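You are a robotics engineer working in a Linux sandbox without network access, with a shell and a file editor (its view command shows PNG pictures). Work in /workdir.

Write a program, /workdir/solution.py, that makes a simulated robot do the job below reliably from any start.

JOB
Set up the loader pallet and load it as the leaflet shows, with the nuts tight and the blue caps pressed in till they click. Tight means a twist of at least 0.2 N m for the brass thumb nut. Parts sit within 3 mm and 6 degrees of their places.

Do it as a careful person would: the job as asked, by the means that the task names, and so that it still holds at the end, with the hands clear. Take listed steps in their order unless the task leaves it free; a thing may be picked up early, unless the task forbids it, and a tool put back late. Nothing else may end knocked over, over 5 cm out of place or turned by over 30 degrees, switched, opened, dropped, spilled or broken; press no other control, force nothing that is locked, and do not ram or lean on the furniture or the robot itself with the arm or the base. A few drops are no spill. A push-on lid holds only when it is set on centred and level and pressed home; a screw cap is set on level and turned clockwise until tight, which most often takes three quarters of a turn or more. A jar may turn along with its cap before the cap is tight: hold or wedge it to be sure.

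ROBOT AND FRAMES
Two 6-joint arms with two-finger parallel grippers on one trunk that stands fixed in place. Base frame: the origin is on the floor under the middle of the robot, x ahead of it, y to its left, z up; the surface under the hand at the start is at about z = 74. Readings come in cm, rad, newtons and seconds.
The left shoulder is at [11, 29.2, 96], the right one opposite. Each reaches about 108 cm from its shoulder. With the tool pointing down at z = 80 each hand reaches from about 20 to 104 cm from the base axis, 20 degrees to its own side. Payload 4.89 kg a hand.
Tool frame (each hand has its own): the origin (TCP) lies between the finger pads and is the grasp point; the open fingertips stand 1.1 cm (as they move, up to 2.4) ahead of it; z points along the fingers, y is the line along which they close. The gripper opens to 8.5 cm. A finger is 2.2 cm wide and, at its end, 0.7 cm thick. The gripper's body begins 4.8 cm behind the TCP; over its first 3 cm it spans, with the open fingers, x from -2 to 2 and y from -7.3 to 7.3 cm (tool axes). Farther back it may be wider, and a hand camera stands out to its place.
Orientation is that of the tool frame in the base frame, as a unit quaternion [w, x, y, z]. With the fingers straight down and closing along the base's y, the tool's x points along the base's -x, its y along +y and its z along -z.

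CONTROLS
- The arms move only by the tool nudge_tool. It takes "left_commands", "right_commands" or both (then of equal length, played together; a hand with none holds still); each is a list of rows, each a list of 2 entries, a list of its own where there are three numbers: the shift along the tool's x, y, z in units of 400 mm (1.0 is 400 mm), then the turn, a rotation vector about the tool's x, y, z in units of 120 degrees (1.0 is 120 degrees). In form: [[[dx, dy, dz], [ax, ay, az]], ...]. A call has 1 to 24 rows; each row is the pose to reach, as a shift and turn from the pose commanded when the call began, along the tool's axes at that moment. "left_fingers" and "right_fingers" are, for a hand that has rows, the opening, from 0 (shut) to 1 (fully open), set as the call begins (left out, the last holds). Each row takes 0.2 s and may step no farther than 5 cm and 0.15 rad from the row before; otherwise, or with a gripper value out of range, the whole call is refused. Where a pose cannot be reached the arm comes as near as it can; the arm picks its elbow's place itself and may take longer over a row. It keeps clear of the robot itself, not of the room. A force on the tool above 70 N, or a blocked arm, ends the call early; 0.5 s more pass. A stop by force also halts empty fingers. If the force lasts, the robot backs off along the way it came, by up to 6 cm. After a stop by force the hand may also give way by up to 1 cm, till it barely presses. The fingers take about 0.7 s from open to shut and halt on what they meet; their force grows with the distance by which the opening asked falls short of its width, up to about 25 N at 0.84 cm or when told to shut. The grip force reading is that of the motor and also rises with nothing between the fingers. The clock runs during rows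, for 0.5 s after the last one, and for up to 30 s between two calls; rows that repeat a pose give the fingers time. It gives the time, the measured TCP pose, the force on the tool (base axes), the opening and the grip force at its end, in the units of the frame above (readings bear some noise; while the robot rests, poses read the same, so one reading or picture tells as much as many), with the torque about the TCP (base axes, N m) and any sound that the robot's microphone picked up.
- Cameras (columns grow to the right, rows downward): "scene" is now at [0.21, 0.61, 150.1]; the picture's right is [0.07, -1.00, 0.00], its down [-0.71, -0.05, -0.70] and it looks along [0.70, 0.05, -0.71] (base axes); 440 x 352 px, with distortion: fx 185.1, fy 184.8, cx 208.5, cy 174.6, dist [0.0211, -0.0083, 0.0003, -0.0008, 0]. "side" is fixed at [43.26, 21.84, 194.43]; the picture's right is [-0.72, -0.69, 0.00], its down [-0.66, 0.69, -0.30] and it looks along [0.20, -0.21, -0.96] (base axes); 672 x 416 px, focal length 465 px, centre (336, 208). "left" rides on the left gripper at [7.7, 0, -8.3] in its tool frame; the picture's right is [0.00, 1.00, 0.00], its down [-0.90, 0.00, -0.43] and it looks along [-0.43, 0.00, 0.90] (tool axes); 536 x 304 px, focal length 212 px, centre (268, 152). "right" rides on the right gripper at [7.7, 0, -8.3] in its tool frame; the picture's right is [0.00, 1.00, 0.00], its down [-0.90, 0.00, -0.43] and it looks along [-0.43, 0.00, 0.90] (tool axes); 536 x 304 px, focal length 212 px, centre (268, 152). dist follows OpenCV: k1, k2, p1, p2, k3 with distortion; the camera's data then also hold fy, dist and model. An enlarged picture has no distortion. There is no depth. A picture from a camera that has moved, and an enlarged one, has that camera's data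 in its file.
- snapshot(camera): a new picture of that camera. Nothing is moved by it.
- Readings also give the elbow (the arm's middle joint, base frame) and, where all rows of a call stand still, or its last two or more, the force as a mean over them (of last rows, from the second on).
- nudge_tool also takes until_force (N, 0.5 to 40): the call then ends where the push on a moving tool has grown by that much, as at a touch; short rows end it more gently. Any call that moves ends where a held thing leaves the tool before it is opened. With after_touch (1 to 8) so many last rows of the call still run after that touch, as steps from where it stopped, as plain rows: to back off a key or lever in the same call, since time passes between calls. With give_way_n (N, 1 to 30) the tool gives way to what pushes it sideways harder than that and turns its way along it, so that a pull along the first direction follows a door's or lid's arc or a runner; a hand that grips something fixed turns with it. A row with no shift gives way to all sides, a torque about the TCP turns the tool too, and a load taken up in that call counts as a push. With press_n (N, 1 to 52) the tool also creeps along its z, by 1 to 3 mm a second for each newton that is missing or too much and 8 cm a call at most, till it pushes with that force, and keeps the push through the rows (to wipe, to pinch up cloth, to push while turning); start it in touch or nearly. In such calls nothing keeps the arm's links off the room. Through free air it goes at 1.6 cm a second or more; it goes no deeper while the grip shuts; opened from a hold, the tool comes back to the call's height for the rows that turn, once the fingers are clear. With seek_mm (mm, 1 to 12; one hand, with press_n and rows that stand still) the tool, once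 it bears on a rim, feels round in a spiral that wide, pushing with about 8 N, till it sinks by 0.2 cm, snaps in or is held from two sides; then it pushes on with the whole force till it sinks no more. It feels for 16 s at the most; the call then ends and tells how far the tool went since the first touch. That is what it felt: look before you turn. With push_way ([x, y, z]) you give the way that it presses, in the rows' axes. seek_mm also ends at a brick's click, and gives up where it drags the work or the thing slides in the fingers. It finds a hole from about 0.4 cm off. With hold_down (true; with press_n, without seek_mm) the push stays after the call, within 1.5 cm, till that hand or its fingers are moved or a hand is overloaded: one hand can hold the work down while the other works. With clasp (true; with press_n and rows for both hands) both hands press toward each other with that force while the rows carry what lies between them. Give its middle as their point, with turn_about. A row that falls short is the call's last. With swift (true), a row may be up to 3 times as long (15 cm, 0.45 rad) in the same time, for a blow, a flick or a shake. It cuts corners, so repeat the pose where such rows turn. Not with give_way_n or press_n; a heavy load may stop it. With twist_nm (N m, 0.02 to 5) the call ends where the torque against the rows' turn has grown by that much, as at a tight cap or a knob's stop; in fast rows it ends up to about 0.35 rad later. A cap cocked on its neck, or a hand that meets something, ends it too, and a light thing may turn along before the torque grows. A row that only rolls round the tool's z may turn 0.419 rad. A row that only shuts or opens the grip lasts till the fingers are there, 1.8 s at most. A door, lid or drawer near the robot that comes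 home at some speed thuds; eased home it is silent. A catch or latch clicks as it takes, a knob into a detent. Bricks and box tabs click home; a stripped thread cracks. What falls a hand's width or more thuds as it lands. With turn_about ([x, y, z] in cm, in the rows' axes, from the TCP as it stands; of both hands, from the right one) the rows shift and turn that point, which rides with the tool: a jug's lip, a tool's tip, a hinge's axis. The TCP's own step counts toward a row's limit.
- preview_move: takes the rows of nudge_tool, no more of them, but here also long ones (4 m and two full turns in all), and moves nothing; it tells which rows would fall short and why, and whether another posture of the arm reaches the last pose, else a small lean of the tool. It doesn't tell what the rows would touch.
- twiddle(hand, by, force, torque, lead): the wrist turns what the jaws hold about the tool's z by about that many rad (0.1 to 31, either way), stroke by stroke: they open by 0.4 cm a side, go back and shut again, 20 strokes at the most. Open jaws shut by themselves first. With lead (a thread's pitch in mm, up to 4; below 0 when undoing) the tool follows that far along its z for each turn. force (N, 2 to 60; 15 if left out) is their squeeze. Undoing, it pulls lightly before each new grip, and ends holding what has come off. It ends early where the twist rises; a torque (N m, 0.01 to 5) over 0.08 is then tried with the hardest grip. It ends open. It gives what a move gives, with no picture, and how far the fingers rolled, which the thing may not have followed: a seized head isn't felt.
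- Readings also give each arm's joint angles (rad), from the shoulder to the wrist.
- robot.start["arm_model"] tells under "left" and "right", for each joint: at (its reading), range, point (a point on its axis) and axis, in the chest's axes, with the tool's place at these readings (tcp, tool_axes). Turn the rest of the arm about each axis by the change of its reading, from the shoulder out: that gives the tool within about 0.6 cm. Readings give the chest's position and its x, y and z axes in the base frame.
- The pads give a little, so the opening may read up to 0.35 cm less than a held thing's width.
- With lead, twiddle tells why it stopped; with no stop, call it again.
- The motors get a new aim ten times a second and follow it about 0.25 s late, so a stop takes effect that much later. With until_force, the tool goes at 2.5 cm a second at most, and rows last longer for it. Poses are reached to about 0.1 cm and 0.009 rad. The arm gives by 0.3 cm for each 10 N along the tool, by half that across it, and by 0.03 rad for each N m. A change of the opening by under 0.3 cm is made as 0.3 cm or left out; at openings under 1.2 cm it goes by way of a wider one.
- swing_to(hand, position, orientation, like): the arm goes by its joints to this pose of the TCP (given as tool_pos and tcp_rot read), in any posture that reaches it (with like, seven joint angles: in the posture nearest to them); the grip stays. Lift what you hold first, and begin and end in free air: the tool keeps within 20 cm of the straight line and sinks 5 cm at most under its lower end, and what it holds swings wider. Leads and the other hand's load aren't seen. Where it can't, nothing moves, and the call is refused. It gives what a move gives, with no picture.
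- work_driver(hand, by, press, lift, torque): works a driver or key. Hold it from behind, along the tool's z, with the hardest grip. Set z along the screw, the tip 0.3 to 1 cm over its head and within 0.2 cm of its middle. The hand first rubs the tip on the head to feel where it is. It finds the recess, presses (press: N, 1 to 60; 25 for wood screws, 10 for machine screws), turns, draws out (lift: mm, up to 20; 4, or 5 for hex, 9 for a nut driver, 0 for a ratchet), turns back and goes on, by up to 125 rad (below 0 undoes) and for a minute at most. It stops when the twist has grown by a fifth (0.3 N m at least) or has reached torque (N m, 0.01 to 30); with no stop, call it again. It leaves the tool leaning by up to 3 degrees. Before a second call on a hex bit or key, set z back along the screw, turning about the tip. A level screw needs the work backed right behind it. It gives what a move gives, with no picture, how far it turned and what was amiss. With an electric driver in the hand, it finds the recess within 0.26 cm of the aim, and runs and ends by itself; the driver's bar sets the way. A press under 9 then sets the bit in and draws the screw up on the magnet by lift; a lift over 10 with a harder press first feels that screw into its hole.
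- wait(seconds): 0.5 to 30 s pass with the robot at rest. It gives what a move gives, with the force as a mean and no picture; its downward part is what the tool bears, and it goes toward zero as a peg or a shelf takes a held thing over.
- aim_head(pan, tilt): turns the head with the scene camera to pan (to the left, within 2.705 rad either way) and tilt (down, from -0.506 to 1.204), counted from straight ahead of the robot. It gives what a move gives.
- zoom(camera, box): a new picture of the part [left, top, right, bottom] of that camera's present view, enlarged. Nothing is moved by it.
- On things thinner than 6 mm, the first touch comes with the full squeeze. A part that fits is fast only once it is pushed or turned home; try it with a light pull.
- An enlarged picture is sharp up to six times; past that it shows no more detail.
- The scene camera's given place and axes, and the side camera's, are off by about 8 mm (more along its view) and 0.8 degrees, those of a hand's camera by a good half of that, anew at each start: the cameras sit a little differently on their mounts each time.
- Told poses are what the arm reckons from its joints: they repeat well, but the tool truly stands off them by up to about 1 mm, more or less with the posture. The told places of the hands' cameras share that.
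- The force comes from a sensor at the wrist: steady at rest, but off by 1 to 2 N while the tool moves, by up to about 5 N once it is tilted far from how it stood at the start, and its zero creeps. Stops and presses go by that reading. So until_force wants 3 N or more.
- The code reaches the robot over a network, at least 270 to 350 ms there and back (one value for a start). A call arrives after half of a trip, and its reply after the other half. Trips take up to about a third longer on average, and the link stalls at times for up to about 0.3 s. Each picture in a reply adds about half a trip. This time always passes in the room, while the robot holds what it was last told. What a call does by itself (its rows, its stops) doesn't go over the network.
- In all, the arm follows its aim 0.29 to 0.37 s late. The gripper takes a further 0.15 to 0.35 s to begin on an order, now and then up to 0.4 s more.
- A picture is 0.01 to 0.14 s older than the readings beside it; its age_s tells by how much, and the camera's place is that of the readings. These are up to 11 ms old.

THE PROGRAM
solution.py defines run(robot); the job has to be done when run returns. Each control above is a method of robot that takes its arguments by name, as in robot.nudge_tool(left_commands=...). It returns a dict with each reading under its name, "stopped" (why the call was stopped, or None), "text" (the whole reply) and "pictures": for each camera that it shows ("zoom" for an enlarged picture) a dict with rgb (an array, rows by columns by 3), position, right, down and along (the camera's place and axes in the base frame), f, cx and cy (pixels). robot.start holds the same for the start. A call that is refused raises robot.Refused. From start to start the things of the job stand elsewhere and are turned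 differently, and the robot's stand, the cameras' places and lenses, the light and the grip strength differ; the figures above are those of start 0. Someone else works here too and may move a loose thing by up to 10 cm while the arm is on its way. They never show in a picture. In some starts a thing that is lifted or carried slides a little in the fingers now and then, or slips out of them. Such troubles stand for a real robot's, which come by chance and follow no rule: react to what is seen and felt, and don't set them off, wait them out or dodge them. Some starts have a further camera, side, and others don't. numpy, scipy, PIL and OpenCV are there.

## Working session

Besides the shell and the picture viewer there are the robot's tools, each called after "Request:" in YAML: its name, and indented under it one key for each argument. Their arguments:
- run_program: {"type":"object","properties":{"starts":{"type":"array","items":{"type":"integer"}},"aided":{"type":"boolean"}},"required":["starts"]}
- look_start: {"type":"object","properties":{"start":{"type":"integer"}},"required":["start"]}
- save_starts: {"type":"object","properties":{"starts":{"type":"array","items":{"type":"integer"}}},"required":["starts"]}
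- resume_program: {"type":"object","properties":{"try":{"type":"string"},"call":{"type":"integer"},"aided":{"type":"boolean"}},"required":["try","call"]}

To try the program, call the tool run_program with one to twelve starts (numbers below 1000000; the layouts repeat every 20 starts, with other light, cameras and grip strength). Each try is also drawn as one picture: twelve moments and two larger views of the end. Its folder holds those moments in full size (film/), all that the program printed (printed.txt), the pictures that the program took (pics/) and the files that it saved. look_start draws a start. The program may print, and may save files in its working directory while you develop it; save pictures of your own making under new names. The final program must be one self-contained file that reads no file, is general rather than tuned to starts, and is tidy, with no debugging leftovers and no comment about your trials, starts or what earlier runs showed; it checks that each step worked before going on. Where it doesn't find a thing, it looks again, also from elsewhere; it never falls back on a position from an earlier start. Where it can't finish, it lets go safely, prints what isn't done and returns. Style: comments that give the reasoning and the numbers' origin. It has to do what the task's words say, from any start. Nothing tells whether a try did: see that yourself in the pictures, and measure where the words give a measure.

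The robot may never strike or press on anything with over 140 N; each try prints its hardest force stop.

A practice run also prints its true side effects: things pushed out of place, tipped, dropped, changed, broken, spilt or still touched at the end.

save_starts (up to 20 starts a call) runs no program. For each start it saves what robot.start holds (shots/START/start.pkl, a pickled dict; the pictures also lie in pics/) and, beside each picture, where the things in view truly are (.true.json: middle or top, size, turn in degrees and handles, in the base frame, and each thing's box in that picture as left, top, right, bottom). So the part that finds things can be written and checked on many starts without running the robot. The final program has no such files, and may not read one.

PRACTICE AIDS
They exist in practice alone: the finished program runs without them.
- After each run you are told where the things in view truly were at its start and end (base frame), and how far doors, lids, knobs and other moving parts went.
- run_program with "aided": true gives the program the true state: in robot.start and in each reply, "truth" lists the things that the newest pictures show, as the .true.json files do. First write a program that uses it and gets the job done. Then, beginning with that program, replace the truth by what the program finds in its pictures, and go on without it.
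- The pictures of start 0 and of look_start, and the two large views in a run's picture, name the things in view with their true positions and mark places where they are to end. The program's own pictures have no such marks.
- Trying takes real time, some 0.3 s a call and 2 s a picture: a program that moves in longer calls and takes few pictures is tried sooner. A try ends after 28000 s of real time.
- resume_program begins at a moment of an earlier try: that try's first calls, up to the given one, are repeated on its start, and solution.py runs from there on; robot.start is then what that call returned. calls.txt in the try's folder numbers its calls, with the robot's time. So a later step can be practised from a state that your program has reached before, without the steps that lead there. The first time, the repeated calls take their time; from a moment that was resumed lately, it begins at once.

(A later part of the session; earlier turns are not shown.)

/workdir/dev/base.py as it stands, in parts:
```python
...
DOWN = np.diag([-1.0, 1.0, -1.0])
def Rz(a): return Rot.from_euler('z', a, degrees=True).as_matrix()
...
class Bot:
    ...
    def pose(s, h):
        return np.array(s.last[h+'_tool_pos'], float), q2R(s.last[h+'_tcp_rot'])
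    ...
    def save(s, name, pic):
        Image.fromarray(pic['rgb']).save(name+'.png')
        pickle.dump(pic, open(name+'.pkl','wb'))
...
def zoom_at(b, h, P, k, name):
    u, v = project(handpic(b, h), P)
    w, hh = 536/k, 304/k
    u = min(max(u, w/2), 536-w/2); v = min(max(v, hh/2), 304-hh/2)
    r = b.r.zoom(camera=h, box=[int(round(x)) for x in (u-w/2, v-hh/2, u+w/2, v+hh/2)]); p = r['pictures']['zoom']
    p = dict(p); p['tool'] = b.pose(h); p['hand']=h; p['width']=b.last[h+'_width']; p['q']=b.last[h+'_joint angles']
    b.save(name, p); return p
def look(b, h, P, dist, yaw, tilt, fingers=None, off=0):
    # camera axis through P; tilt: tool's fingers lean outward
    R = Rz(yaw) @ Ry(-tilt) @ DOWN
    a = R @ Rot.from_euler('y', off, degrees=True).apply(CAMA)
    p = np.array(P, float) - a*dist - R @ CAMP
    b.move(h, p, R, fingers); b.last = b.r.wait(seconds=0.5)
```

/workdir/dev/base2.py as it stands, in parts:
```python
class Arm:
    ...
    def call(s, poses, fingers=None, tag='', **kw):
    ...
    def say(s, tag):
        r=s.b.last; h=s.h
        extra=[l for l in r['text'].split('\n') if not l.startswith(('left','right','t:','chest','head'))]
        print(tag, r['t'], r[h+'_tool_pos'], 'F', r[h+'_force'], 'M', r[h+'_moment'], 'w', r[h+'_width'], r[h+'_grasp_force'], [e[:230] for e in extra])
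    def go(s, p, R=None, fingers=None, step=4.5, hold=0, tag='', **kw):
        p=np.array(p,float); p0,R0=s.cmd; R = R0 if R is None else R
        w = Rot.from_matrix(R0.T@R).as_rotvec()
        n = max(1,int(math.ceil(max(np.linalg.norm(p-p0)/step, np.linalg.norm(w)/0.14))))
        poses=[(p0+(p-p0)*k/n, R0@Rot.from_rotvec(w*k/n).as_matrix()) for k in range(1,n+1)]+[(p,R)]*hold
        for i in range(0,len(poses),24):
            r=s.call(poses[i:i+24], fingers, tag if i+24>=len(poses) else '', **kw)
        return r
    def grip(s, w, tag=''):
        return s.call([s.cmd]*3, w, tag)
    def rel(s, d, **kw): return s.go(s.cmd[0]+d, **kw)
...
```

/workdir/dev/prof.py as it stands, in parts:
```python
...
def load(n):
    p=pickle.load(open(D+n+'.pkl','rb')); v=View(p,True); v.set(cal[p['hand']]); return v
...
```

View /tmp/a.png

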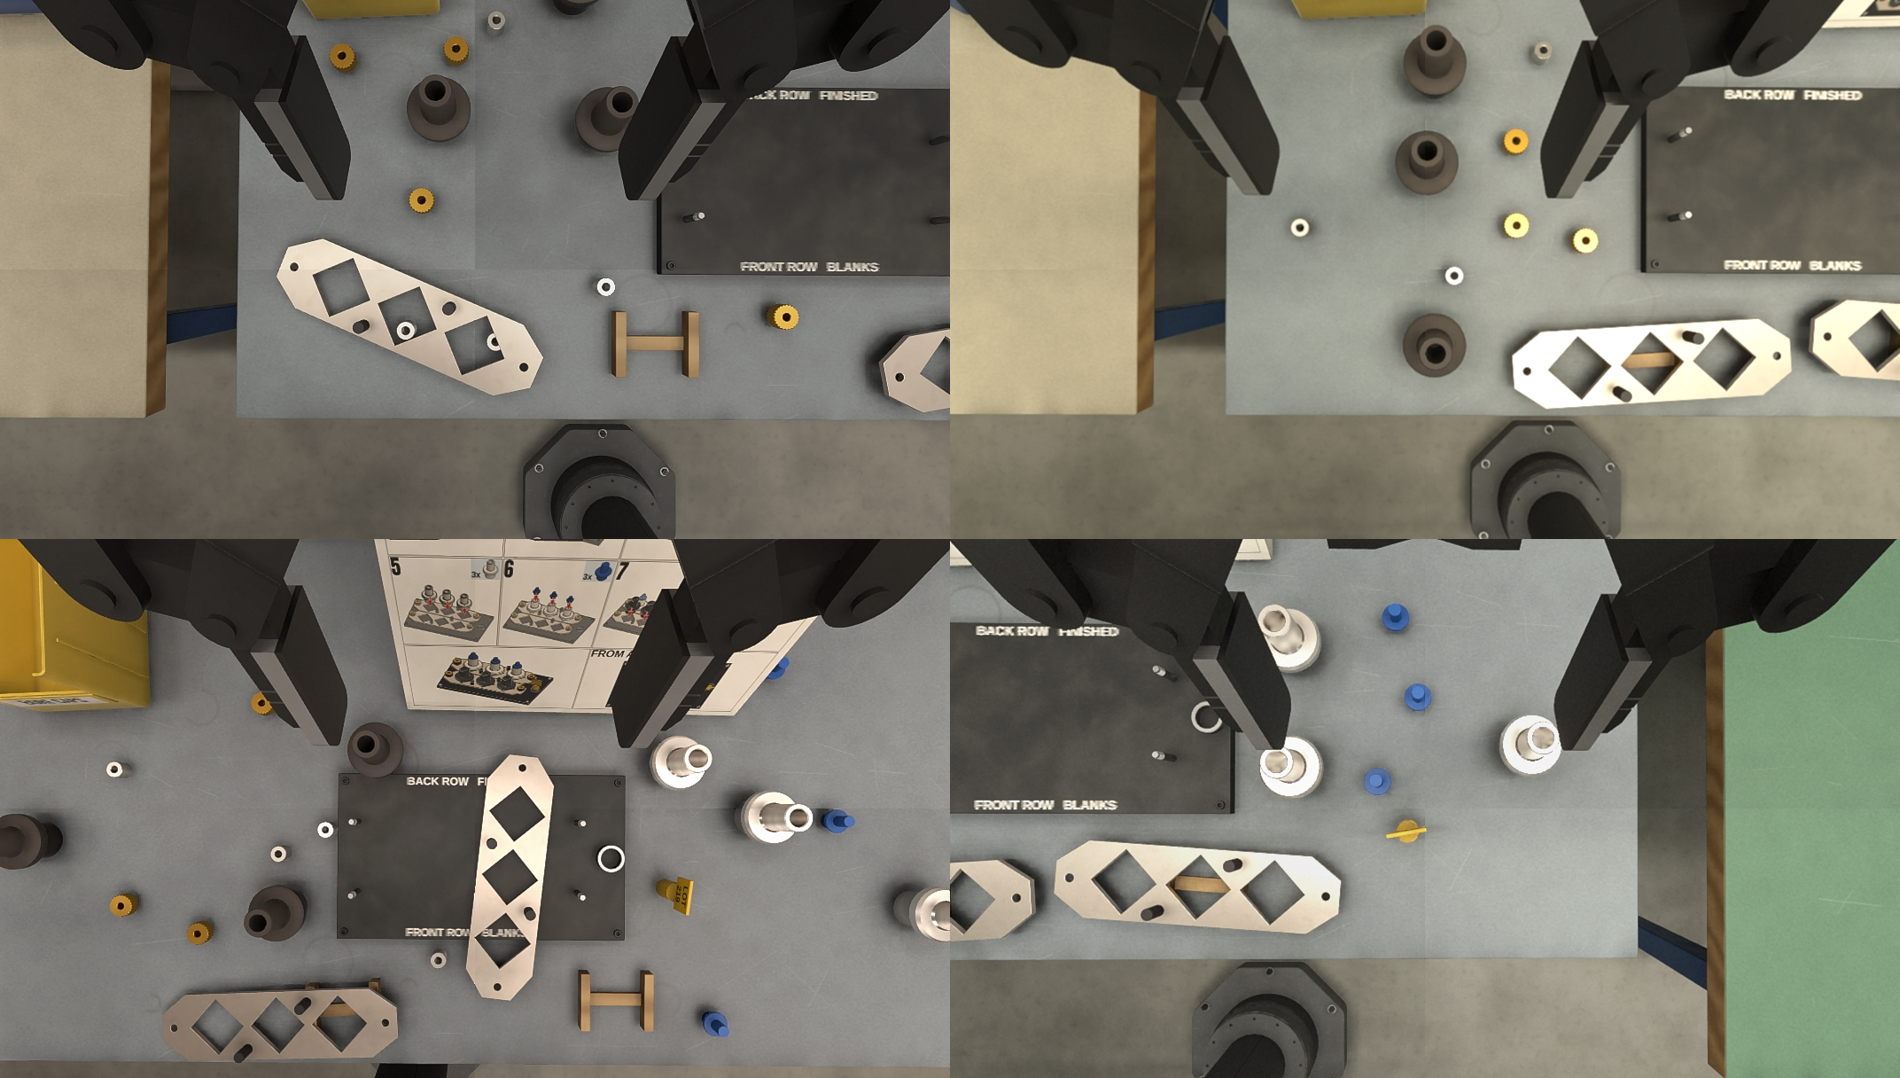

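```bash
cd /workdir; python3 - <<'E'
from PIL import Image, ImageDraw
import os
ims=[]
for s in range(20):
    f=f'shots/{s}/pics/000_side.png'
    if not os.path.exists(f): f=f'shots/{s}/pics/000_scene.png'; print('no side',s)
    i=Image.open(f).convert('RGB'); ImageDraw.Draw(i).text((4,4),str(s),fill=(255,0,255)); ims.append(i)
for n in range(2):
    m=Image.new('RGB',(672*3,416*4))
    for k,i in enumerate(ims[n*10:n*10+10]): m.paste(i,((k%3)*672,(k//3)*416))
    m.save(f'/tmp/all{n}.png')
E
python3 - <<'E'
import pickle,numpy as np
s=pickle.load(open('/workdir/shots/3/start.pkl','rb'))
print(s.keys()); 
import json
print(json.dumps(s['arm_model'])[:2500])
print(s['text'][:1500])
E
```

```text
dict_keys(['stopped', 'text', 't', 'left_tool_pos', 'left_tcp_rot', 'left_force', 'left_moment', 'left_width', 'left_grasp_force', 'left_joint angles', 'left_elbow', 'right_tool_pos', 'right_tcp_rot', 'right_force', 'right_moment', 'right_width', 'right_grasp_force', 'right_joint angles', 'right_elbow', 'chest position', 'chest axes', 'head pan, tilt', 'pictures', 'arm_model'])
{"left": {"at": [-0.17244, -0.01902, 0.0, 1.77971, 1.76086, 1.57132, -0.17331], "range": [[-2.96706, 2.96706], [-1.65806, 1.95477], [0.0, 0.0], [0.03491, 2.86234], [-1.15192, 4.76475], [-2.96706, 2.96706], [-3.05433, 3.05433]], "point": [[6.0, 42.0, 0.0], [8.37, 28.4, 0.0], [8.37, 28.4, 0.0], [5.32, 41.17, 42.49], [43.25, 47.78, 35.09], [45.43, 35.27, 35.09], [55.28, 36.99, 25.1]], "axis": [[0.0, 0.0, -1.0], [-0.1717, 0.9852, 0.0], [0.0, 0.0, 0.0], [-0.1717, 0.9852, 0.0], [0.1717, -0.9852, 0.0], [0.9852, 0.1717, 0.0002], [-0.0001, -0.0006, 1.0]], "slides": [false, false, false, false, false, false, false], "tcp": [55.28, 37.0, 10.89], "tool_axes": [[-1.0, 0.0008, -0.0001], [0.0008, 1.0, 0.0006], [0.0001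, 0.0006, -1.0]]}, "right": {"at": [0.08762, 0.1885, 0.0, 1.63206, 1.82038, 1.57045, 0.08744], "range": [[-2.96706, 2.96706], [-1.65806, 1.95477], [0.0, 0.0], [0.03491, 2.86234], [-1.15192, 4.76475], [-2.96706, 2.96706], [-3.05433, 3.05433]], "point": [[6.0, -42.0, 0.0], [4.79, -28.25, 0.0], [4.79, -28.25, 0.0], [13.87, -40.61, 41.75], [51.71, -37.28, 32.06], [50.6, -24.63, 32.06], [60.56, -23.75, 22.05]], "axis": [[0.0, 0.0, 1.0], [-0.0875, 0.9962, 0.0], [0.0, 0.0, 0.0], [-0.0875, 0.9962, 0.0], [0.0875, -0.9962, 0.0], [-0.9962, -0.0875, 0.0003], [-0.0003, 0.0003, -1.0]], "slides": [false, false, false, false, false, false, false], "tcp": [60.55, -23.75, 7.85], "tool_axes": [[-1.0, -0.0001, 0.0003], [-0.0001, 1.0, 0.0003], [-0.0003, 0.0003, -1.0]]}}
t: 0.0
left_tool_pos: [55.29, 37.0, 106.9]
left_tcp_rot: [0.0, 0.0, 1.0, 0.0]
left_force: [0.0, 0.0, 0.0]
left_moment: [0.0, 0.0, 0.0]
left_width: 8.52
left_grasp_force: 0.0
left_joint angles: [-0.173, -0.019, 0.0, 1.78, 1.761, 1.571, -0.173]
left_elbow: [5.3, 41.2, 138.5]
right_tool_pos: [60.55, -23.74, 103.87]
right_tcp_rot: [0.0, 0.0, 1.0, 0.0]
right_force: [0.0, 0.0, 0.0]
right_moment: [0.0, 0.0, 0.0]
right_width: 8.52
right_grasp_force: 0.1
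right_joint angles: [0.087, 0.188, 0.0, 1.632, 1.82, 1.571, 0.087]
right_elbow: [13.9, -40.6, 137.72]
chest position: [0.01, 0.01, 96.01]
chest axes: [[1.0, 0.0, 0.0], [0.0, 1.0, 0.0], [0.0, 0.0, 1.0]]
head pan, tilt: [-0.054, 0.962]
```

View /tmp/all0.png

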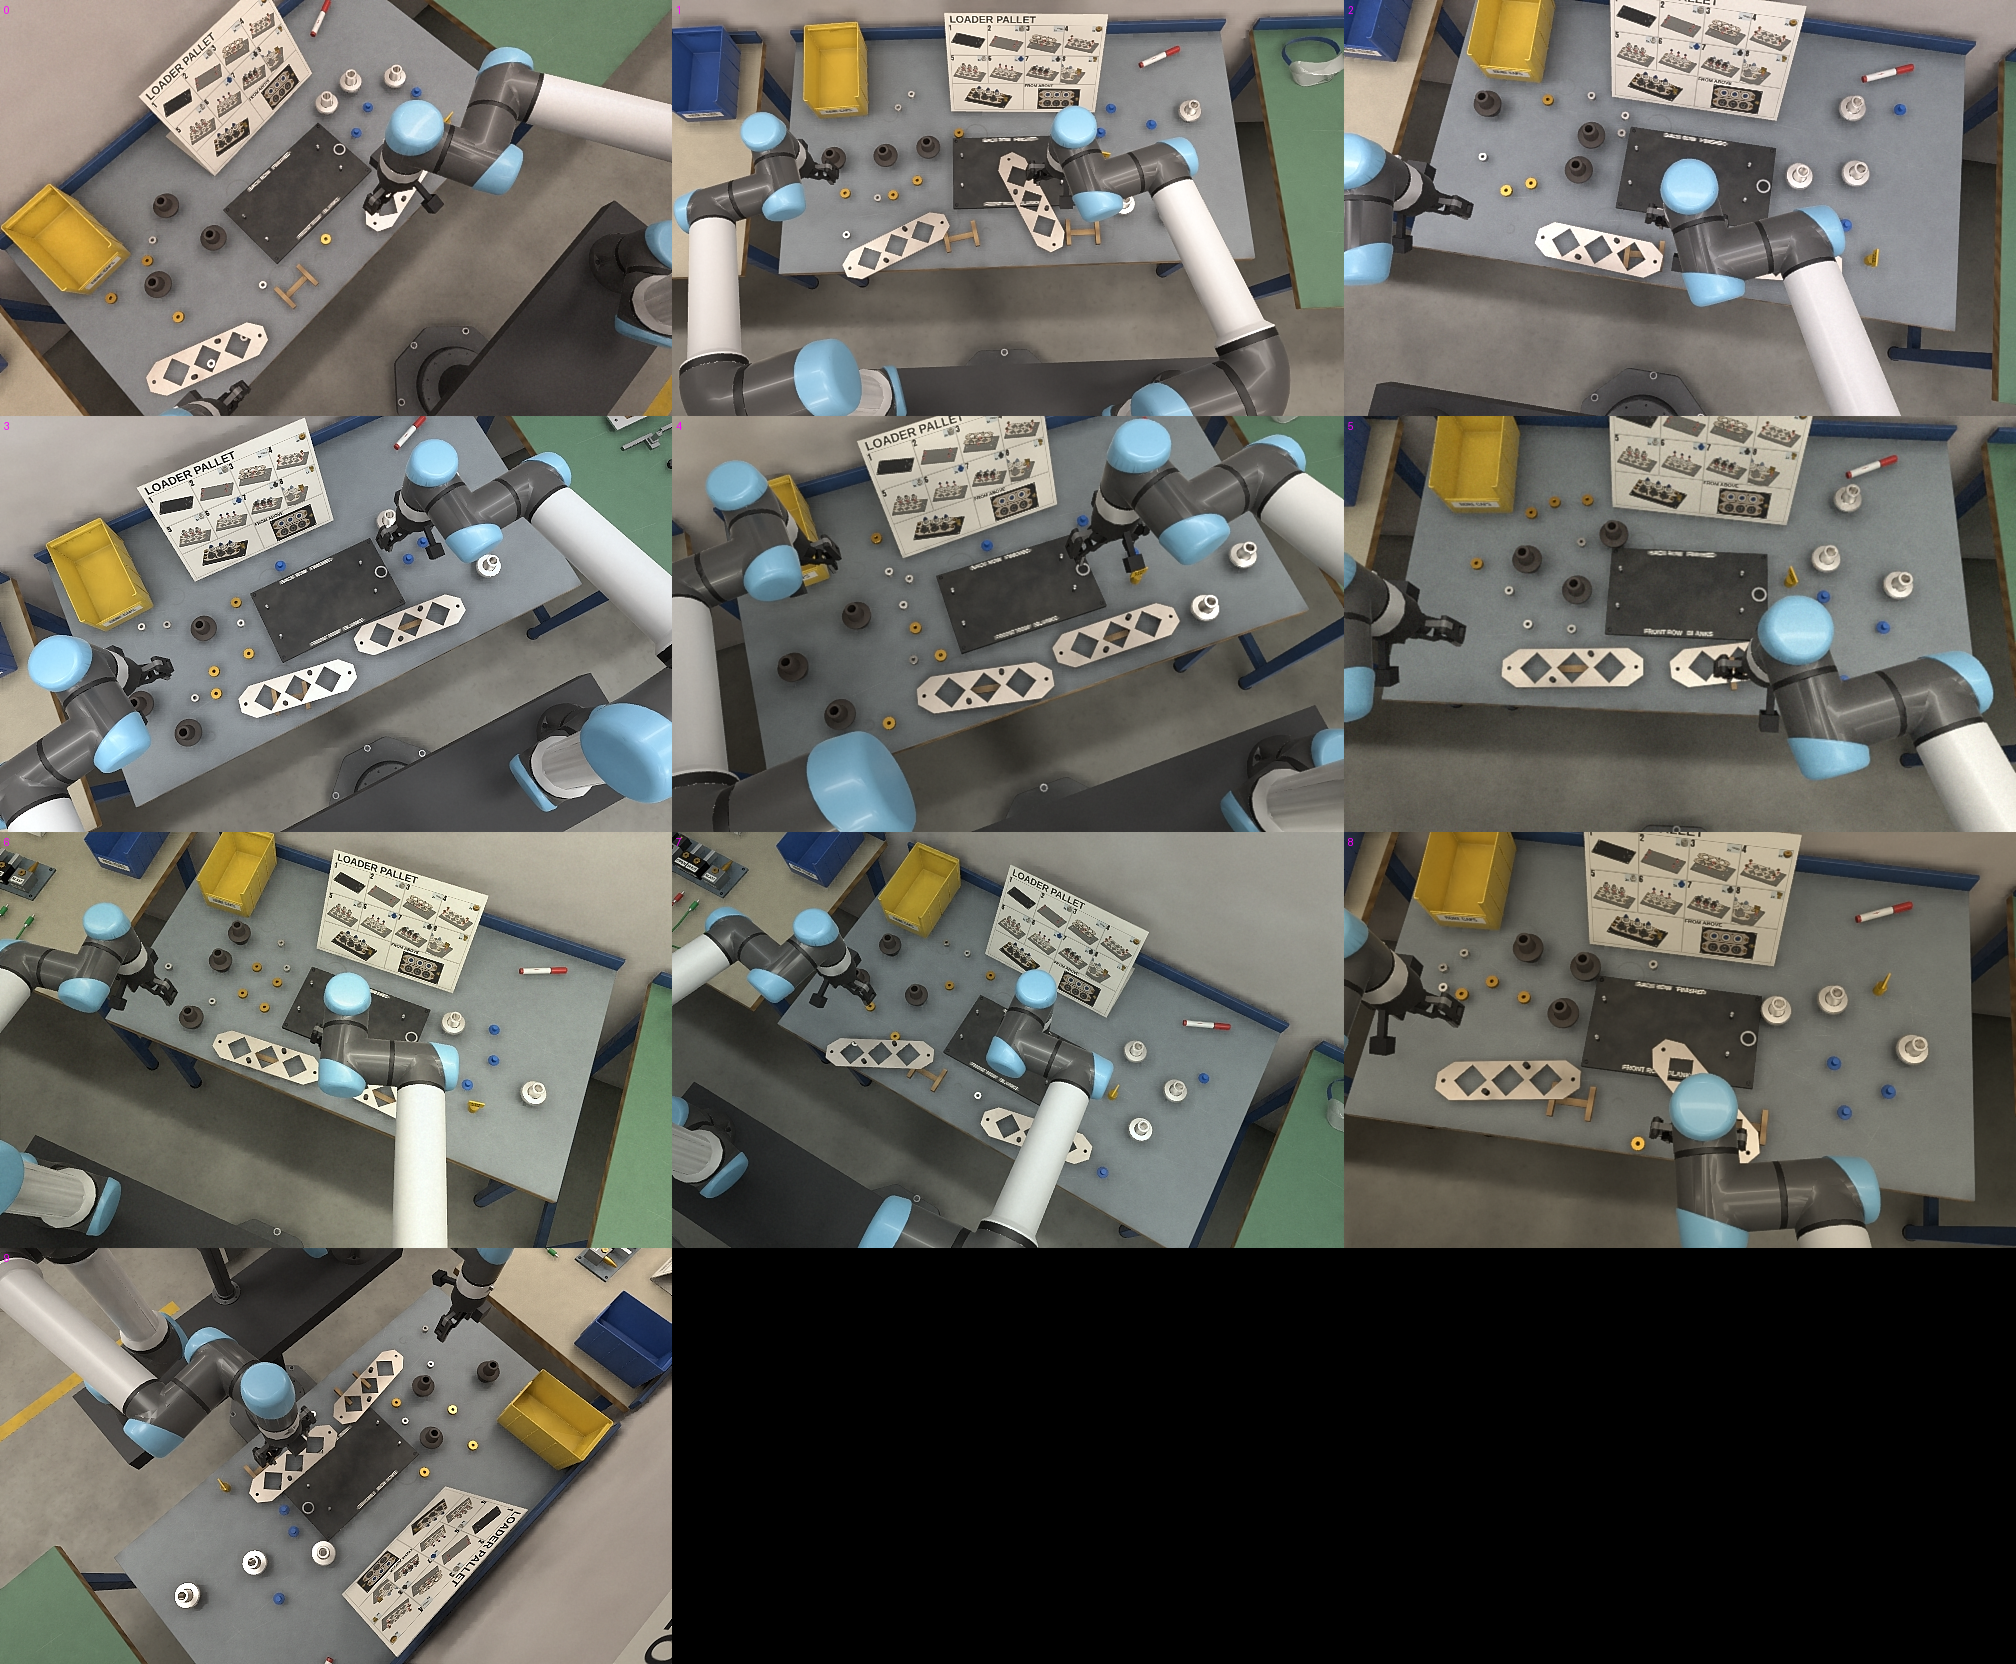

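View /tmp/all1.png

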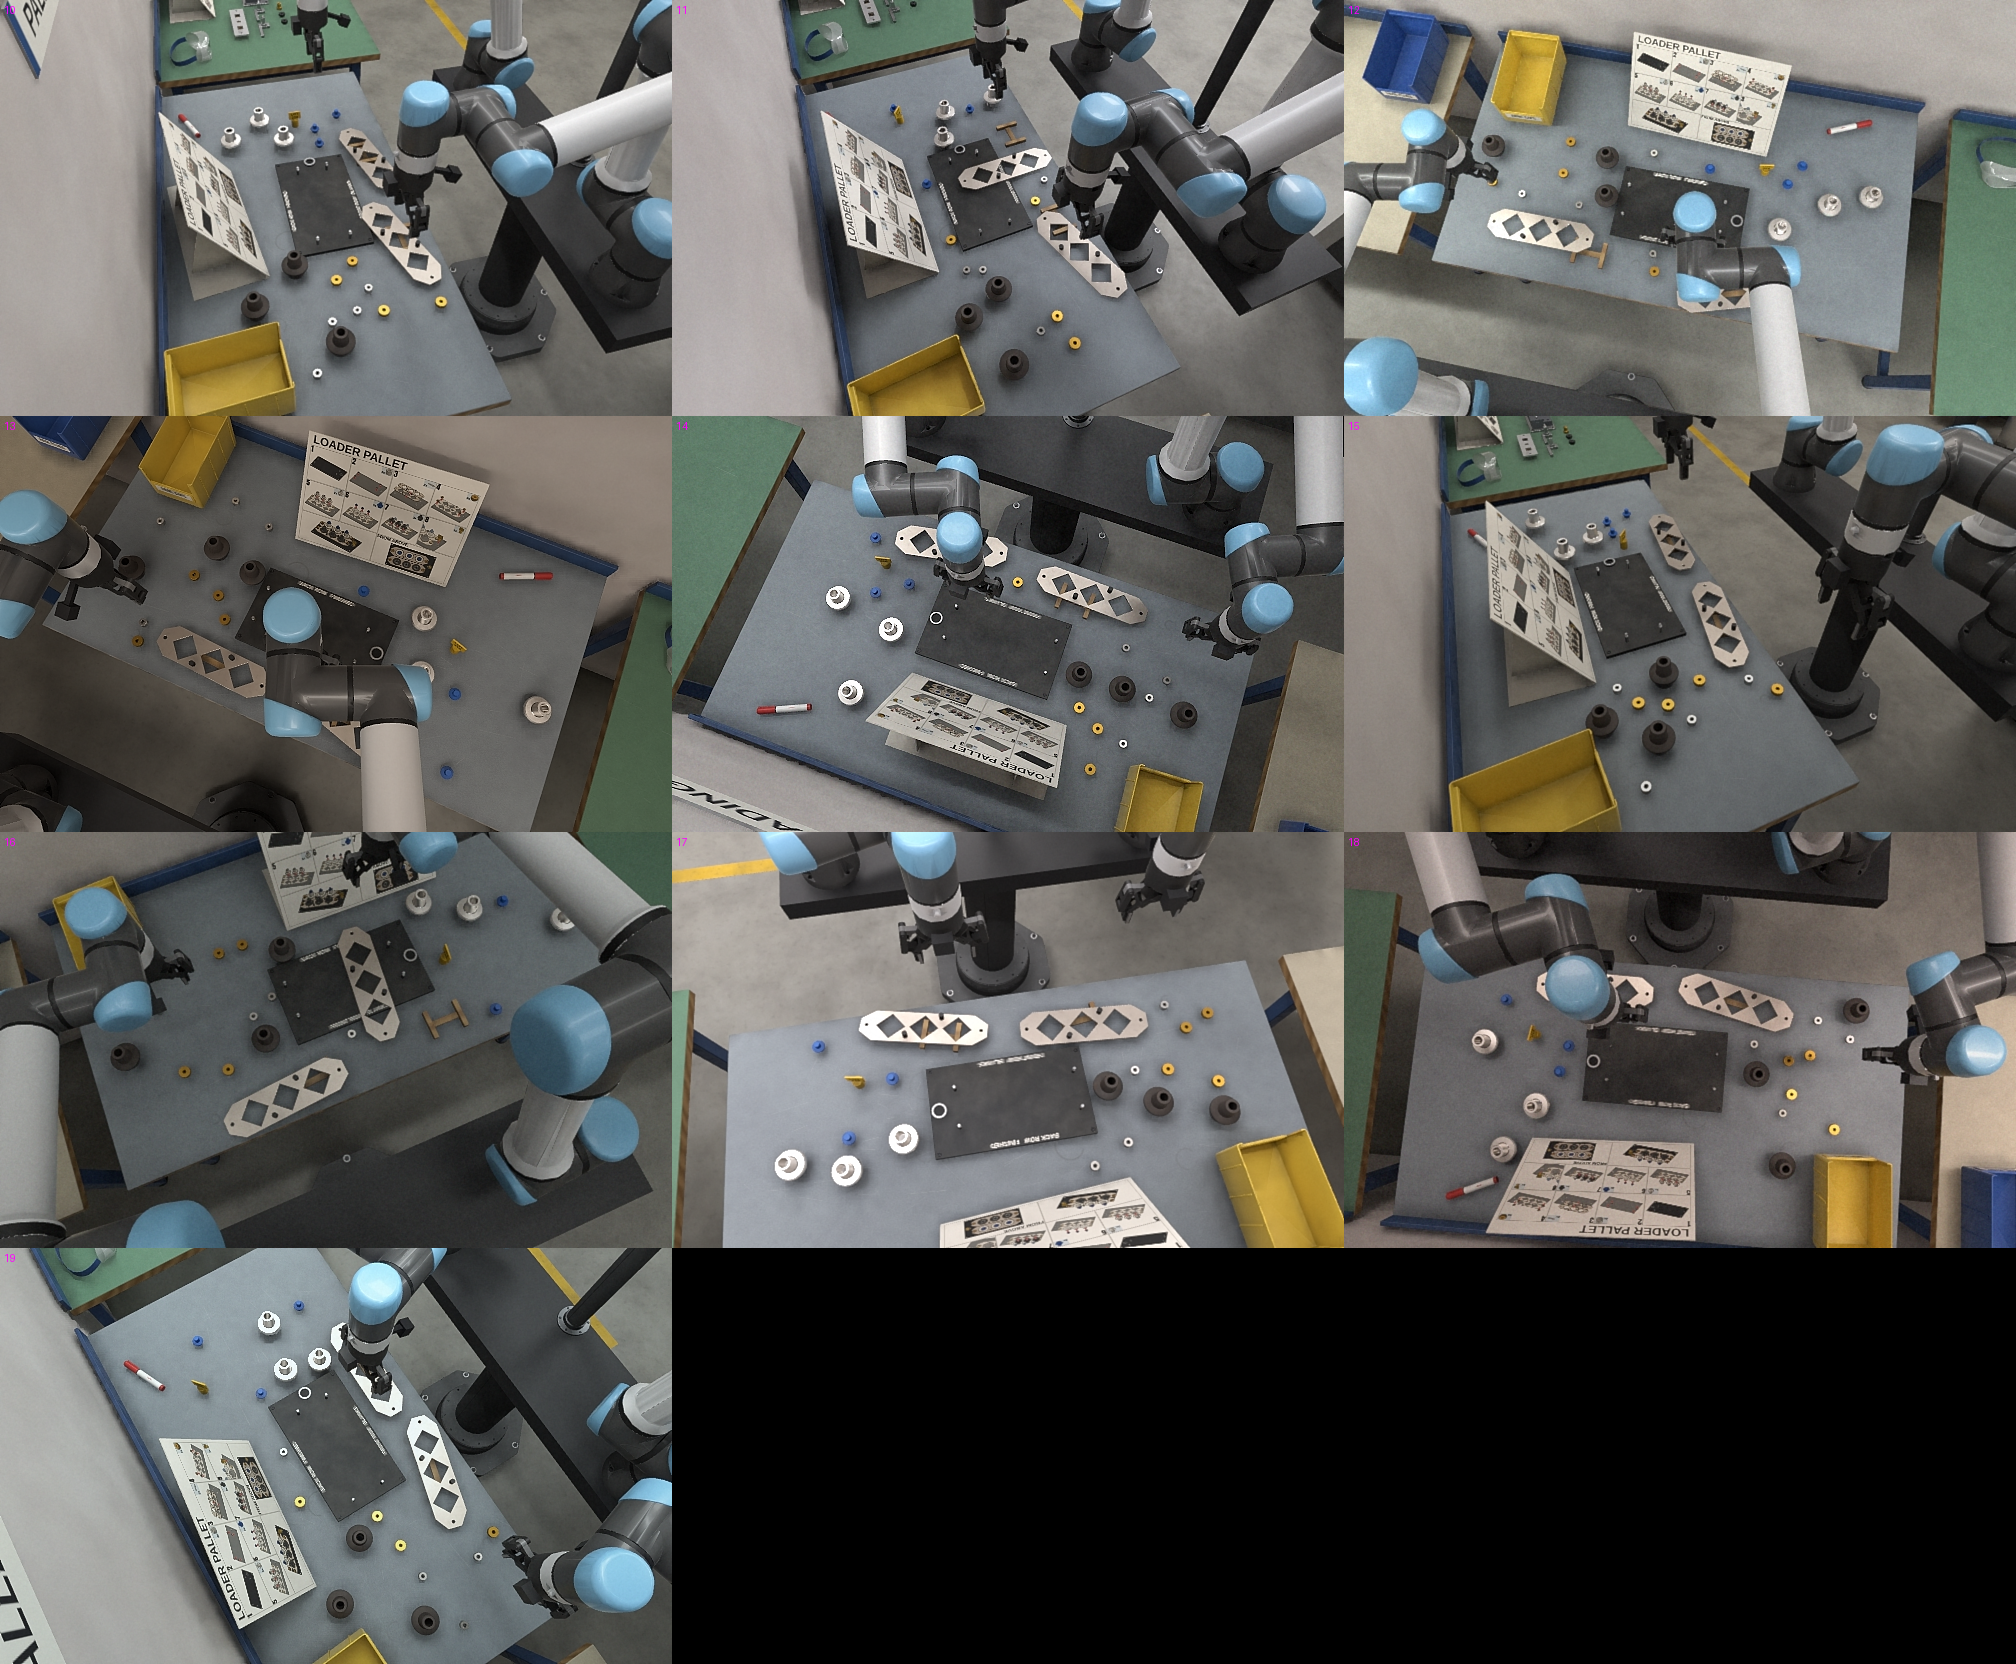

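```bash
cd /workdir; tail -75 runs/009_start3/calls.txt | cut -c1-150; cat runs/009_start3/printed.txt | cut -c1-260 | grep -v "^[a-z_]* (304"; grep -n "yawof" solution.py
```

```text
126 360.3 s nudge_tool
127 361.8 s nudge_tool
128 363.9 s nudge_tool
129 365.4 s nudge_tool
130 369.4 s nudge_tool
131 372.0 s nudge_tool
132 372.3 s zoom
133 374.7 s nudge_tool
134 380.6 s nudge_tool
135 380.9 s zoom
136 447.2 s twiddle
137 510.9 s twiddle
138 545.7 s twiddle
139 546.0 s zoom
140 547.6 s nudge_tool
141 552.7 s nudge_tool
142 554.4 s nudge_tool
143 556.4 s nudge_tool
144 558.9 s nudge_tool
145 561.4 s nudge_tool
146 564.8 s nudge_tool
147 566.9 s nudge_tool
148 568.4 s nudge_tool
149 569.7 s nudge_tool
150 571.0 s nudge_tool
151 572.3 s nudge_tool
152 573.6 s nudge_tool
153 575.0 s nudge_tool
154 576.3 s nudge_tool
155 579.1 s nudge_tool
156 580.4 s nudge_tool
157 585.5 s nudge_tool
158 587.2 s nudge_tool
159 589.3 s nudge_tool
160 591.5 s nudge_tool
161 593.1 s nudge_tool
162 593.4 s zoom
163 597.5 s nudge_tool
164 598.6 s nudge_tool
165 601.6 s nudge_tool
166 604.6 s nudge_tool
167 605.9 s nudge_tool
168 608.2 s nudge_tool
169 610.5 s nudge_tool
170 612.6 s nudge_tool
171 614.5 s nudge_tool
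172 614.8 s zoom
173 618.1 s nudge_tool
174 620.5 s nudge_tool
175 620.8 s zoom
176 622.9 s nudge_tool
177 623.2 s zoom
178 625.0 s nudge_tool
179 626.5 s nudge_tool
180 628.1 s nudge_tool
181 629.6 s nudge_tool
182 631.2 s nudge_tool
183 632.7 s nudge_tool
184 634.2 s nudge_tool
185 635.7 s nudge_tool
186 636.0 s zoom
187 638.6 s nudge_tool
188 639.9 s nudge_tool
189 640.2 s zoom
190 643.4 s nudge_tool
191 645.7 s nudge_tool
192 647.6 s nudge_tool
193 649.3 s nudge_tool
194 649.7 s zoom
195 653.3 s nudge_tool
196 654.4 s nudge_tool
197 657.3 s nudge_tool
198 659.2 s nudge_tool
199 660.5 s nudge_tool
200 660.8 s zoom
grip 556.4 [59.65, 9.73, 80.12] F [-0.6, -0.5, 0.1] M [-0.17, 0.05, 0.0] w 2.72 41.6 []
54.0 roll 558.9 [59.56, 9.74, 80.08] F [-4.1, -2.8, -0.4] M [-0.06, -0.08, 0.01] w 2.72 41.3 []
-31.7 roll 561.4 [59.54, 9.79, 80.07] F [-3.4, 0.1, 0.2] M [-0.05, -0.02, 0.01] w 2.72 41.7 []
-117.6 roll 564.8 [59.64, 9.82, 80.03] F [-0.2, 0.5, -0.2] M [-0.14, -0.08, 0.0] w 2.72 42.2 []
-123.4 roll 566.9 [59.64, 9.82, 80.03] F [-0.2, 0.4, -3.7] M [-0.12, -0.07, -0.01] w 2.72 42.1 []
-129.1 roll 568.4 [59.65, 9.81, 80.02] F [-0.4, 0.4, -4.5] M [-0.08, -0.03, 0.0] w 2.72 42.0 []
-135.0 roll 569.7 [59.65, 9.81, 80.02] F [-0.9, 0.2, -4.5] M [-0.07, -0.12, 0.01] w 2.72 41.8 []
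-140.6 roll 571.0 [59.65, 9.8, 80.02] F [0.2, 0.1, -4.2] M [-0.06, 0.05, 0.01] w 2.72 41.8 []
-146.5 roll 572.3 [59.66, 9.8, 80.02] F [0.3, -0.3, -4.1] M [0.01, 0.07, 0.01] w 2.72 42.4 []
-152.1 roll 573.6 [59.66, 9.8, 80.02] F [-0.6, 0.3, -4.2] M [-0.09, -0.06, 0.0] w 2.72 41.9 []
-157.9 roll 575.0 [59.66, 9.79, 80.02] F [0.0, 0.3, -4.4] M [-0.07, 0.01, 0.01] w 2.72 42.1 []
-163.4 roll 576.3 [59.66, 9.79, 80.01] F [-0.2, 0.2, -4.6] M [-0.07, -0.02, 0.01] w 2.72 41.7 []
grip 591.5 [52.22, -48.2, 80.97] F [0.1, 0.4, 0.3] M [0.13, 0.05, 0.03] w 3.2 41.4 []
lift 593.1 [52.26, -48.19, 88.95] F [0.2, -0.3, -7.0] M [0.02, 0.03, 0.01] w 3.2 42.3 []
over 598.6 [59.55, -4.08, 84.8] F [0.0, -0.7, -7.1] M [0.08, -0.01, 0.01] w 3.2 41.8 []
down 601.6 [59.61, -4.11, 82.2] F [0.4, -0.3, -5.1] M [0.08, 0.04, 0.02] w 3.2 41.8 ["stopped in row 11 (right hand): the force on the tool changed by as much as was asked; the commanded pose now lies on the row's line, as far along as the tool got"]
grip 612.6 [64.05, -30.33, 77.95] F [-0.1, -0.9, 0.4] M [0.12, -0.04, 0.02] w 1.4 42.1 []
lift 614.5 [64.01, -30.32, 88.92] F [0.6, -0.3, -0.2] M [0.02, 0.09, 0.0] w 1.4 41.9 []
over 620.5 [59.56, -3.86, 86.68] F [-0.1, -0.8, 0.1] M [0.1, -0.02, 0.03] w 1.4 42.0 []
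down 622.9 [59.56, -3.88, 86.32] F [0.4, -0.9, 0.8] M [0.05, 0.04, 0.02] w 1.4 41.2 ["stopped in row 5 (right hand): the force on the tool changed by as much as was asked; the commanded pose now lies on the row's line, as far along as the tool got"]
push 625.0 [59.56, -3.88, 86.32] F [0.3, -1.2, 3.2] M [0.08, 0.03, 0.02] w 1.4 41.5 []
push 626.5 [59.57, -3.91, 86.29] F [-0.3, -2.2, 7.3] M [0.1, 0.09, 0.03] w 1.4 41.9 []
push 628.1 [59.58, -3.92, 86.28] F [-1.0, -2.2, 9.5] M [0.08, 0.1, 0.03] w 1.4 41.4 []
push 629.6 [59.58, -3.94, 86.25] F [-1.5, -2.5, 11.6] M [0.07, 0.11, 0.04] w 1.4 42.5 []
push 631.2 [59.57, -3.91, 85.6] F [0.3, -2.8, 0.6] M [-0.02, 0.07, 0.02] w 1.4 41.6 []
push 632.7 [59.59, -3.92, 85.4] F [0.1, -2.1, 0.2] M [0.01, 0.02, 0.02] w 1.4 42.3 []
push 634.2 [59.58, -3.94, 85.29] F [0.1, -1.2, 1.1] M [0.11, 0.01, 0.02] w 1.4 42.0 []
push 635.7 [59.59, -3.94, 85.28] F [-0.9, -1.5, 4.8] M [0.09, -0.03, 0.02] w 1.4 42.3 []
grip 647.6 [62.87, -46.63, 79.8] F [0.1, -0.7, 0.3] M [0.07, 0.0, 0.02] w 0.4 37.6 []
lift 649.3 [62.85, -46.65, 85.83] F [0.3, -1.1, -0.3] M [0.13, 0.02, 0.0] w 0.4 37.9 []
over 654.4 [63.97, -21.9, 82.21] F [0.5, -0.2, 0.0] M [0.01, 0.05, 0.01] w 0.4 37.6 []
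down 657.3 [63.97, -21.91, 80.98] F [0.2, -0.4, 0.7] M [0.04, 0.02, 0.02] w 0.4 38.4 ["stopped in row 10 (right hand): the force on the tool changed by as much as was asked; the commanded pose now lies on the row's line, as far along as the tool got"]
97:def yawof(R): return round(float(np.degrees(np.arctan2(-R[1,0],-R[0,0]))),1)
105:        r=L.call([(p,R@Rot.from_rotvec([0,0,a*k/n]).as_matrix()) for k in range(1,n+1)],**kw); print(yawof(b.pose('left')[1]),end=' '); L.say('roll'); return r
```

```bash
cd /workdir; cat dev/base.py dev/base2.py > solution.py; cat >> solution.py <<'E'
def yawof(R): return round(float(np.degrees(np.arctan2(-R[1,0],-R[0,0]))),1)
def run(robot):
    b = Bot(robot); L = Arm(b,'left'); R = Arm(b,'right')
    for i in range(7):
        r=R.rel([0,0,-0.15],hold=2,tag='push')
        if r['right_force'][2]>32: break
    print(list(r.keys()))
    zoom_at(b,'right',b.pose('right')[0]+[0,0,-3],3,'cap_push')
    R.rel([0,0,1.0],hold=2,tag='up'); R.rel([0,0,0.3],hold=2,tag='pull'); R.rel([0,0,0.3],hold=2,tag='pull')
    R.rel([0,0,-0.6],hold=2,tag='back')
    R.grip(2.8); R.rel([0,0,8]); R.go([55,-40,100])
    st=[59.61,9.79]
    L.go(st+[88],Rz(140)@DOWN,4); L.go(st+[80.0],hold=2); L.grip(0,'grip')
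    def roll(a, st, **kw):
        n=int(np.ceil(abs(a)/st)); p,R=L.cmd
        r=L.call([(p,R@Rot.from_rotvec([0,0,a*k/n]).as_matrix()) for k in range(1,n+1)],**kw); print(yawof(b.pose('left')[1]),end=' '); L.say('roll'); return r
    for i in range(6):
        r=roll(0.8,0.1,twist_nm=0.15)
        if r['stopped']: break
    for i in range(6):
        roll(0.02,0.05)
E
```

```text
(no output)
```

Request:
resume_program:
  try: "009_start3"
  call: 185

```text
start 3: the program ran to its end; ended at 678 s after 26 calls; force stops 0; side effects: lp nut2 is still touched; picture: runs/010_start3/film.png
truly, at the start (base frame, cm): plate spacer middle [68.0, 17.9, 74.8], turned -39.0 degrees; plate spacer middle [55.1, 36.4, 74.8], turned -172.0 degrees; plate spacer middle [78.8, 42.0, 74.8], turned -46.0 degrees; plate spacer middle [76.4, 35.7, 74.8], turned -23.0 degrees; pocket plate middle [45.6, 11.6, 76.5], turned 80.0 degrees; pocket plate middle [47.7, -22.0, 76.5], turned -95.0 degrees; cast blank middle [47.5, 40.7, 77.7], turned 104.0 degrees; finished hub middle [75.8, -30.2, 77.6], turned -147.0 degrees; cast blank middle [70.4, 27.0, 77.7], turned -98.0 degrees; finished hub middle [78.4, -51.2, 77.6], turned 78.0 degrees; cast blank middle [59.4, 48.9, 77.7], turned -103.0 degrees; finished hub middle [52.3, -48.2, 77.6], turned -2.0 degrees; yellow lot marker middle [62.9, -46.7, 76.9], turned 180.0 degrees; brass thumb nut middle [73.8, 16.8, 74.8], turned 4.0 degrees; brass thumb nut middle [59.2, 29.3, 74.8], turned -104.0 degrees; brass thumb nut middle [59.5, 19.4, 74.8], turned 174.0 degrees
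truly, at the end (base frame, cm): plate spacer middle [68.4, 9.8, 76.0], turned -170.0 degrees; plate spacer middle [68.4, -17.7, 76.0], turned -23.0 degrees; pocket plate middle [59.6, -3.9, 77.8], turned 90.0 degrees; pocket plate middle [47.7, -22.0, 76.5], turned -95.0 degrees; cast blank middle [47.5, 40.7, 77.7], turned 104.0 degrees; finished hub middle [75.8, -30.2, 77.6], turned -147.0 degrees; cast blank middle [70.4, 27.0, 77.7], turned -98.0 degrees; finished hub middle [78.4, -51.2, 77.6], turned 78.0 degrees; cast blank middle [59.4, 48.9, 77.7], turned -103.0 degrees; finished hub middle [59.7, -3.9, 78.8], turned -2.0 degrees; yellow lot marker middle [62.9, -46.7, 76.9], turned 180.0 degrees; brass thumb nut middle [73.8, 16.8, 74.8], turned 4.0 degrees; brass thumb nut middle [59.6, -17.8, 78.0], turned -128.0 degrees; brass thumb nut middle [53.7, 31.0, 74.8], turned 108.0 degrees; blue bore cap middle [77.9, 1.8, 75.5], turned 75.0 degrees; blue bore cap middle [66.7, -36.3, 75.5], turned 176.0 degrees
push 637.2 [59.6, -3.93, 85.25] F [-1.3, -1.8, 6.7] M [0.07, 0.0, 0.03] w 1.4 42.1 []
push 638.8 [59.61, -3.93, 85.24] F [-1.8, -1.9, 9.3] M [0.04, 0.01, 0.03] w 1.4 42.1 []
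push 640.3 [59.6, -3.93, 85.24] F [-0.2, -2.5, 13.2] M [0.06, -0.01, 0.02] w 1.4 42.0 []
push 641.8 [59.62, -3.92, 85.23] F [-3.1, -3.1, 15.6] M [0.06, 0.05, 0.03] w 1.4 41.9 []
push 643.3 [59.57, -3.95, 85.17] F [-2.1, -3.9, 17.7] M [0.02, -0.03, 0.04] w 1.4 41.8 ['heard: snap']
push 644.8 [59.59, -3.92, 85.17] F [-4.5, -5.5, 20.4] M [0.0, 0.0, 0.03] w 1.4 41.6 []
push 646.3 [59.59, -3.94, 85.16] F [-5.5, -3.9, 24.2] M [-0.05, 0.07, 0.03] w 1.4 41.8 []
['stopped', 'text', 't', 'left_tool_pos', 'left_tcp_rot', 'left_force', 'left_mean force', 'left_moment', 'left_width', 'left_grasp_force', 'left_joint angles', 'left_elbow', 'right_tool_pos', 'right_tcp_rot', 'right_force', 'right_mean force', 'right_moment', 'right_width', 'right_grasp_force', 'right_joint angles', 'right_elbow', "right joints allow a turn about the tool's z of", 'chest position', 'chest axes', 'head pan, tilt', 'pictures']
up 648.5 [59.57, -3.94, 85.17] F [2.1, -1.2, 2.1] M [0.04, -0.14, 0.02] w 1.4 41.7 []
pull 650.0 [59.56, -3.89, 85.16] F [-0.3, -0.7, -5.5] M [0.08, -0.05, 0.02] w 1.4 41.7 []
pull 651.6 [59.59, -3.88, 85.45] F [0.2, -0.3, -7.2] M [0.03, 0.03, 0.01] w 1.4 41.5 []
back 653.1 [59.57, -3.9, 85.15] F [-1.0, -1.4, 2.2] M [0.07, 0.0, 0.02] w 1.4 41.7 []
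grip 667.2 [59.61, 9.77, 79.95] F [-0.2, 0.9, -0.1] M [-0.08, -0.03, 0.0] w 2.68 41.8 []
94.3 roll 669.7 [59.61, 9.77, 79.93] F [-0.2, 0.5, -0.3] M [-0.04, -0.03, 0.08] w 2.68 41.7 []
82.8 roll 671.2 [59.6, 9.77, 79.93] F [-0.1, 1.2, -0.5] M [-0.12, -0.03, -0.2] w 2.68 41.5 ['stopped in row 3 (left hand): the torque grew by the amount asked; the commanded pose is now the measured one']
82.8 roll 672.4 [59.6, 9.77, 79.93] F [0.8, 0.7, -0.4] M [-0.02, 0.0, 0.17] w 2.68 41.8 []
81.5 roll 673.5 [59.6, 9.77, 79.93] F [-0.2, 0.3, -0.9] M [-0.1, -0.15, 0.21] w 2.68 41.6 []
80.3 roll 674.6 [59.6, 9.77, 79.93] F [0.5, -0.1, -1.2] M [-0.07, -0.15, 0.22] w 2.68 41.8 []
79.3 roll 675.7 [59.6, 9.77, 79.93] F [1.4, -0.1, -1.0] M [-0.05, 0.02, 0.28] w 2.68 41.9 []
78.2 roll 677.0 [59.6, 9.77, 79.92] F [-0.5, 0.3, -0.4] M [-0.05, -0.05, 0.31] w 2.68 41.8 []
76.9 roll 678.2 [59.6, 9.77, 79.92] F [0.6, 0.0, -0.5] M [-0.07, -0.07, 0.31] w 2.64 42.2 []
```

```bash
cd /workdir; cat dev/base.py dev/base2.py > solution.py; cat >> solution.py <<'E'
def yawof(R): return round(float(np.degrees(np.arctan2(-R[1,0],-R[0,0]))),1)
def run(robot):
    b = Bot(robot); L = Arm(b,'left'); R = Arm(b,'right')
    def roll(a, st, **kw):
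        n=int(np.ceil(abs(a)/st)); p,R=L.cmd
        r=L.call([(p,R@Rot.from_rotvec([0,0,a*k/n]).as_matrix()) for k in range(1,n+1)]+[(p,R@Rot.from_rotvec([0,0,a]).as_matrix())],**kw); print('roll',yawof(b.pose('left')[1]),r['left_moment'][2],r.get('heard'),r['left_width']); return r
    for i in range(12):
        r=roll(0.06,0.06)
        if r.get('heard'): break
    L.grip(4); L.rel([0,0,10]); L.go([50,40,100],DOWN)
    # settling
    def mv(p,ease,hold):
        p0,R0=b.pose('right'); d=np.array(p)-p0; n=max(1,int(np.ceil(np.linalg.norm(d)/4.5)))
        ts=list(np.arange(1,n+1)/n)
        rows=[[list(map(float,R0.T@d*t/40)),[0,0,0]] for t in ts+[1]*hold]
        b.last=robot.nudge_tool(right_commands=rows); a=b.pose('right')[0]; b.last=robot.wait(seconds=0.5); c=b.pose('right')[0]
        print('mv',np.round(d,2),hold,'err',np.round(a-p,2),np.round(c-p,2),b.last['right_tcp_rot'])
    for hold in (0,1,2):
        mv([70,-20,95],0,hold); mv([70,-20,95],0,hold); mv([70,-20,95],0,hold); mv([70,-20,90],0,hold); mv([55,-45,95],0,hold)
    for k in range(6): mv([55+0.03*k,-45+0.03*k,95],0,1)
    print(b.last.get("right joints allow a turn about the tool's z of"))
    # both faces of the flag
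    for yaw in (80,-80):
        look(b,'right',[62.9,-46.7,78.5],24,yaw,10,1,off=10); zoom_at(b,'right',[62.9,-46.7,78],4,'flag%d'%yaw)
E
```

```text
(no output)
```

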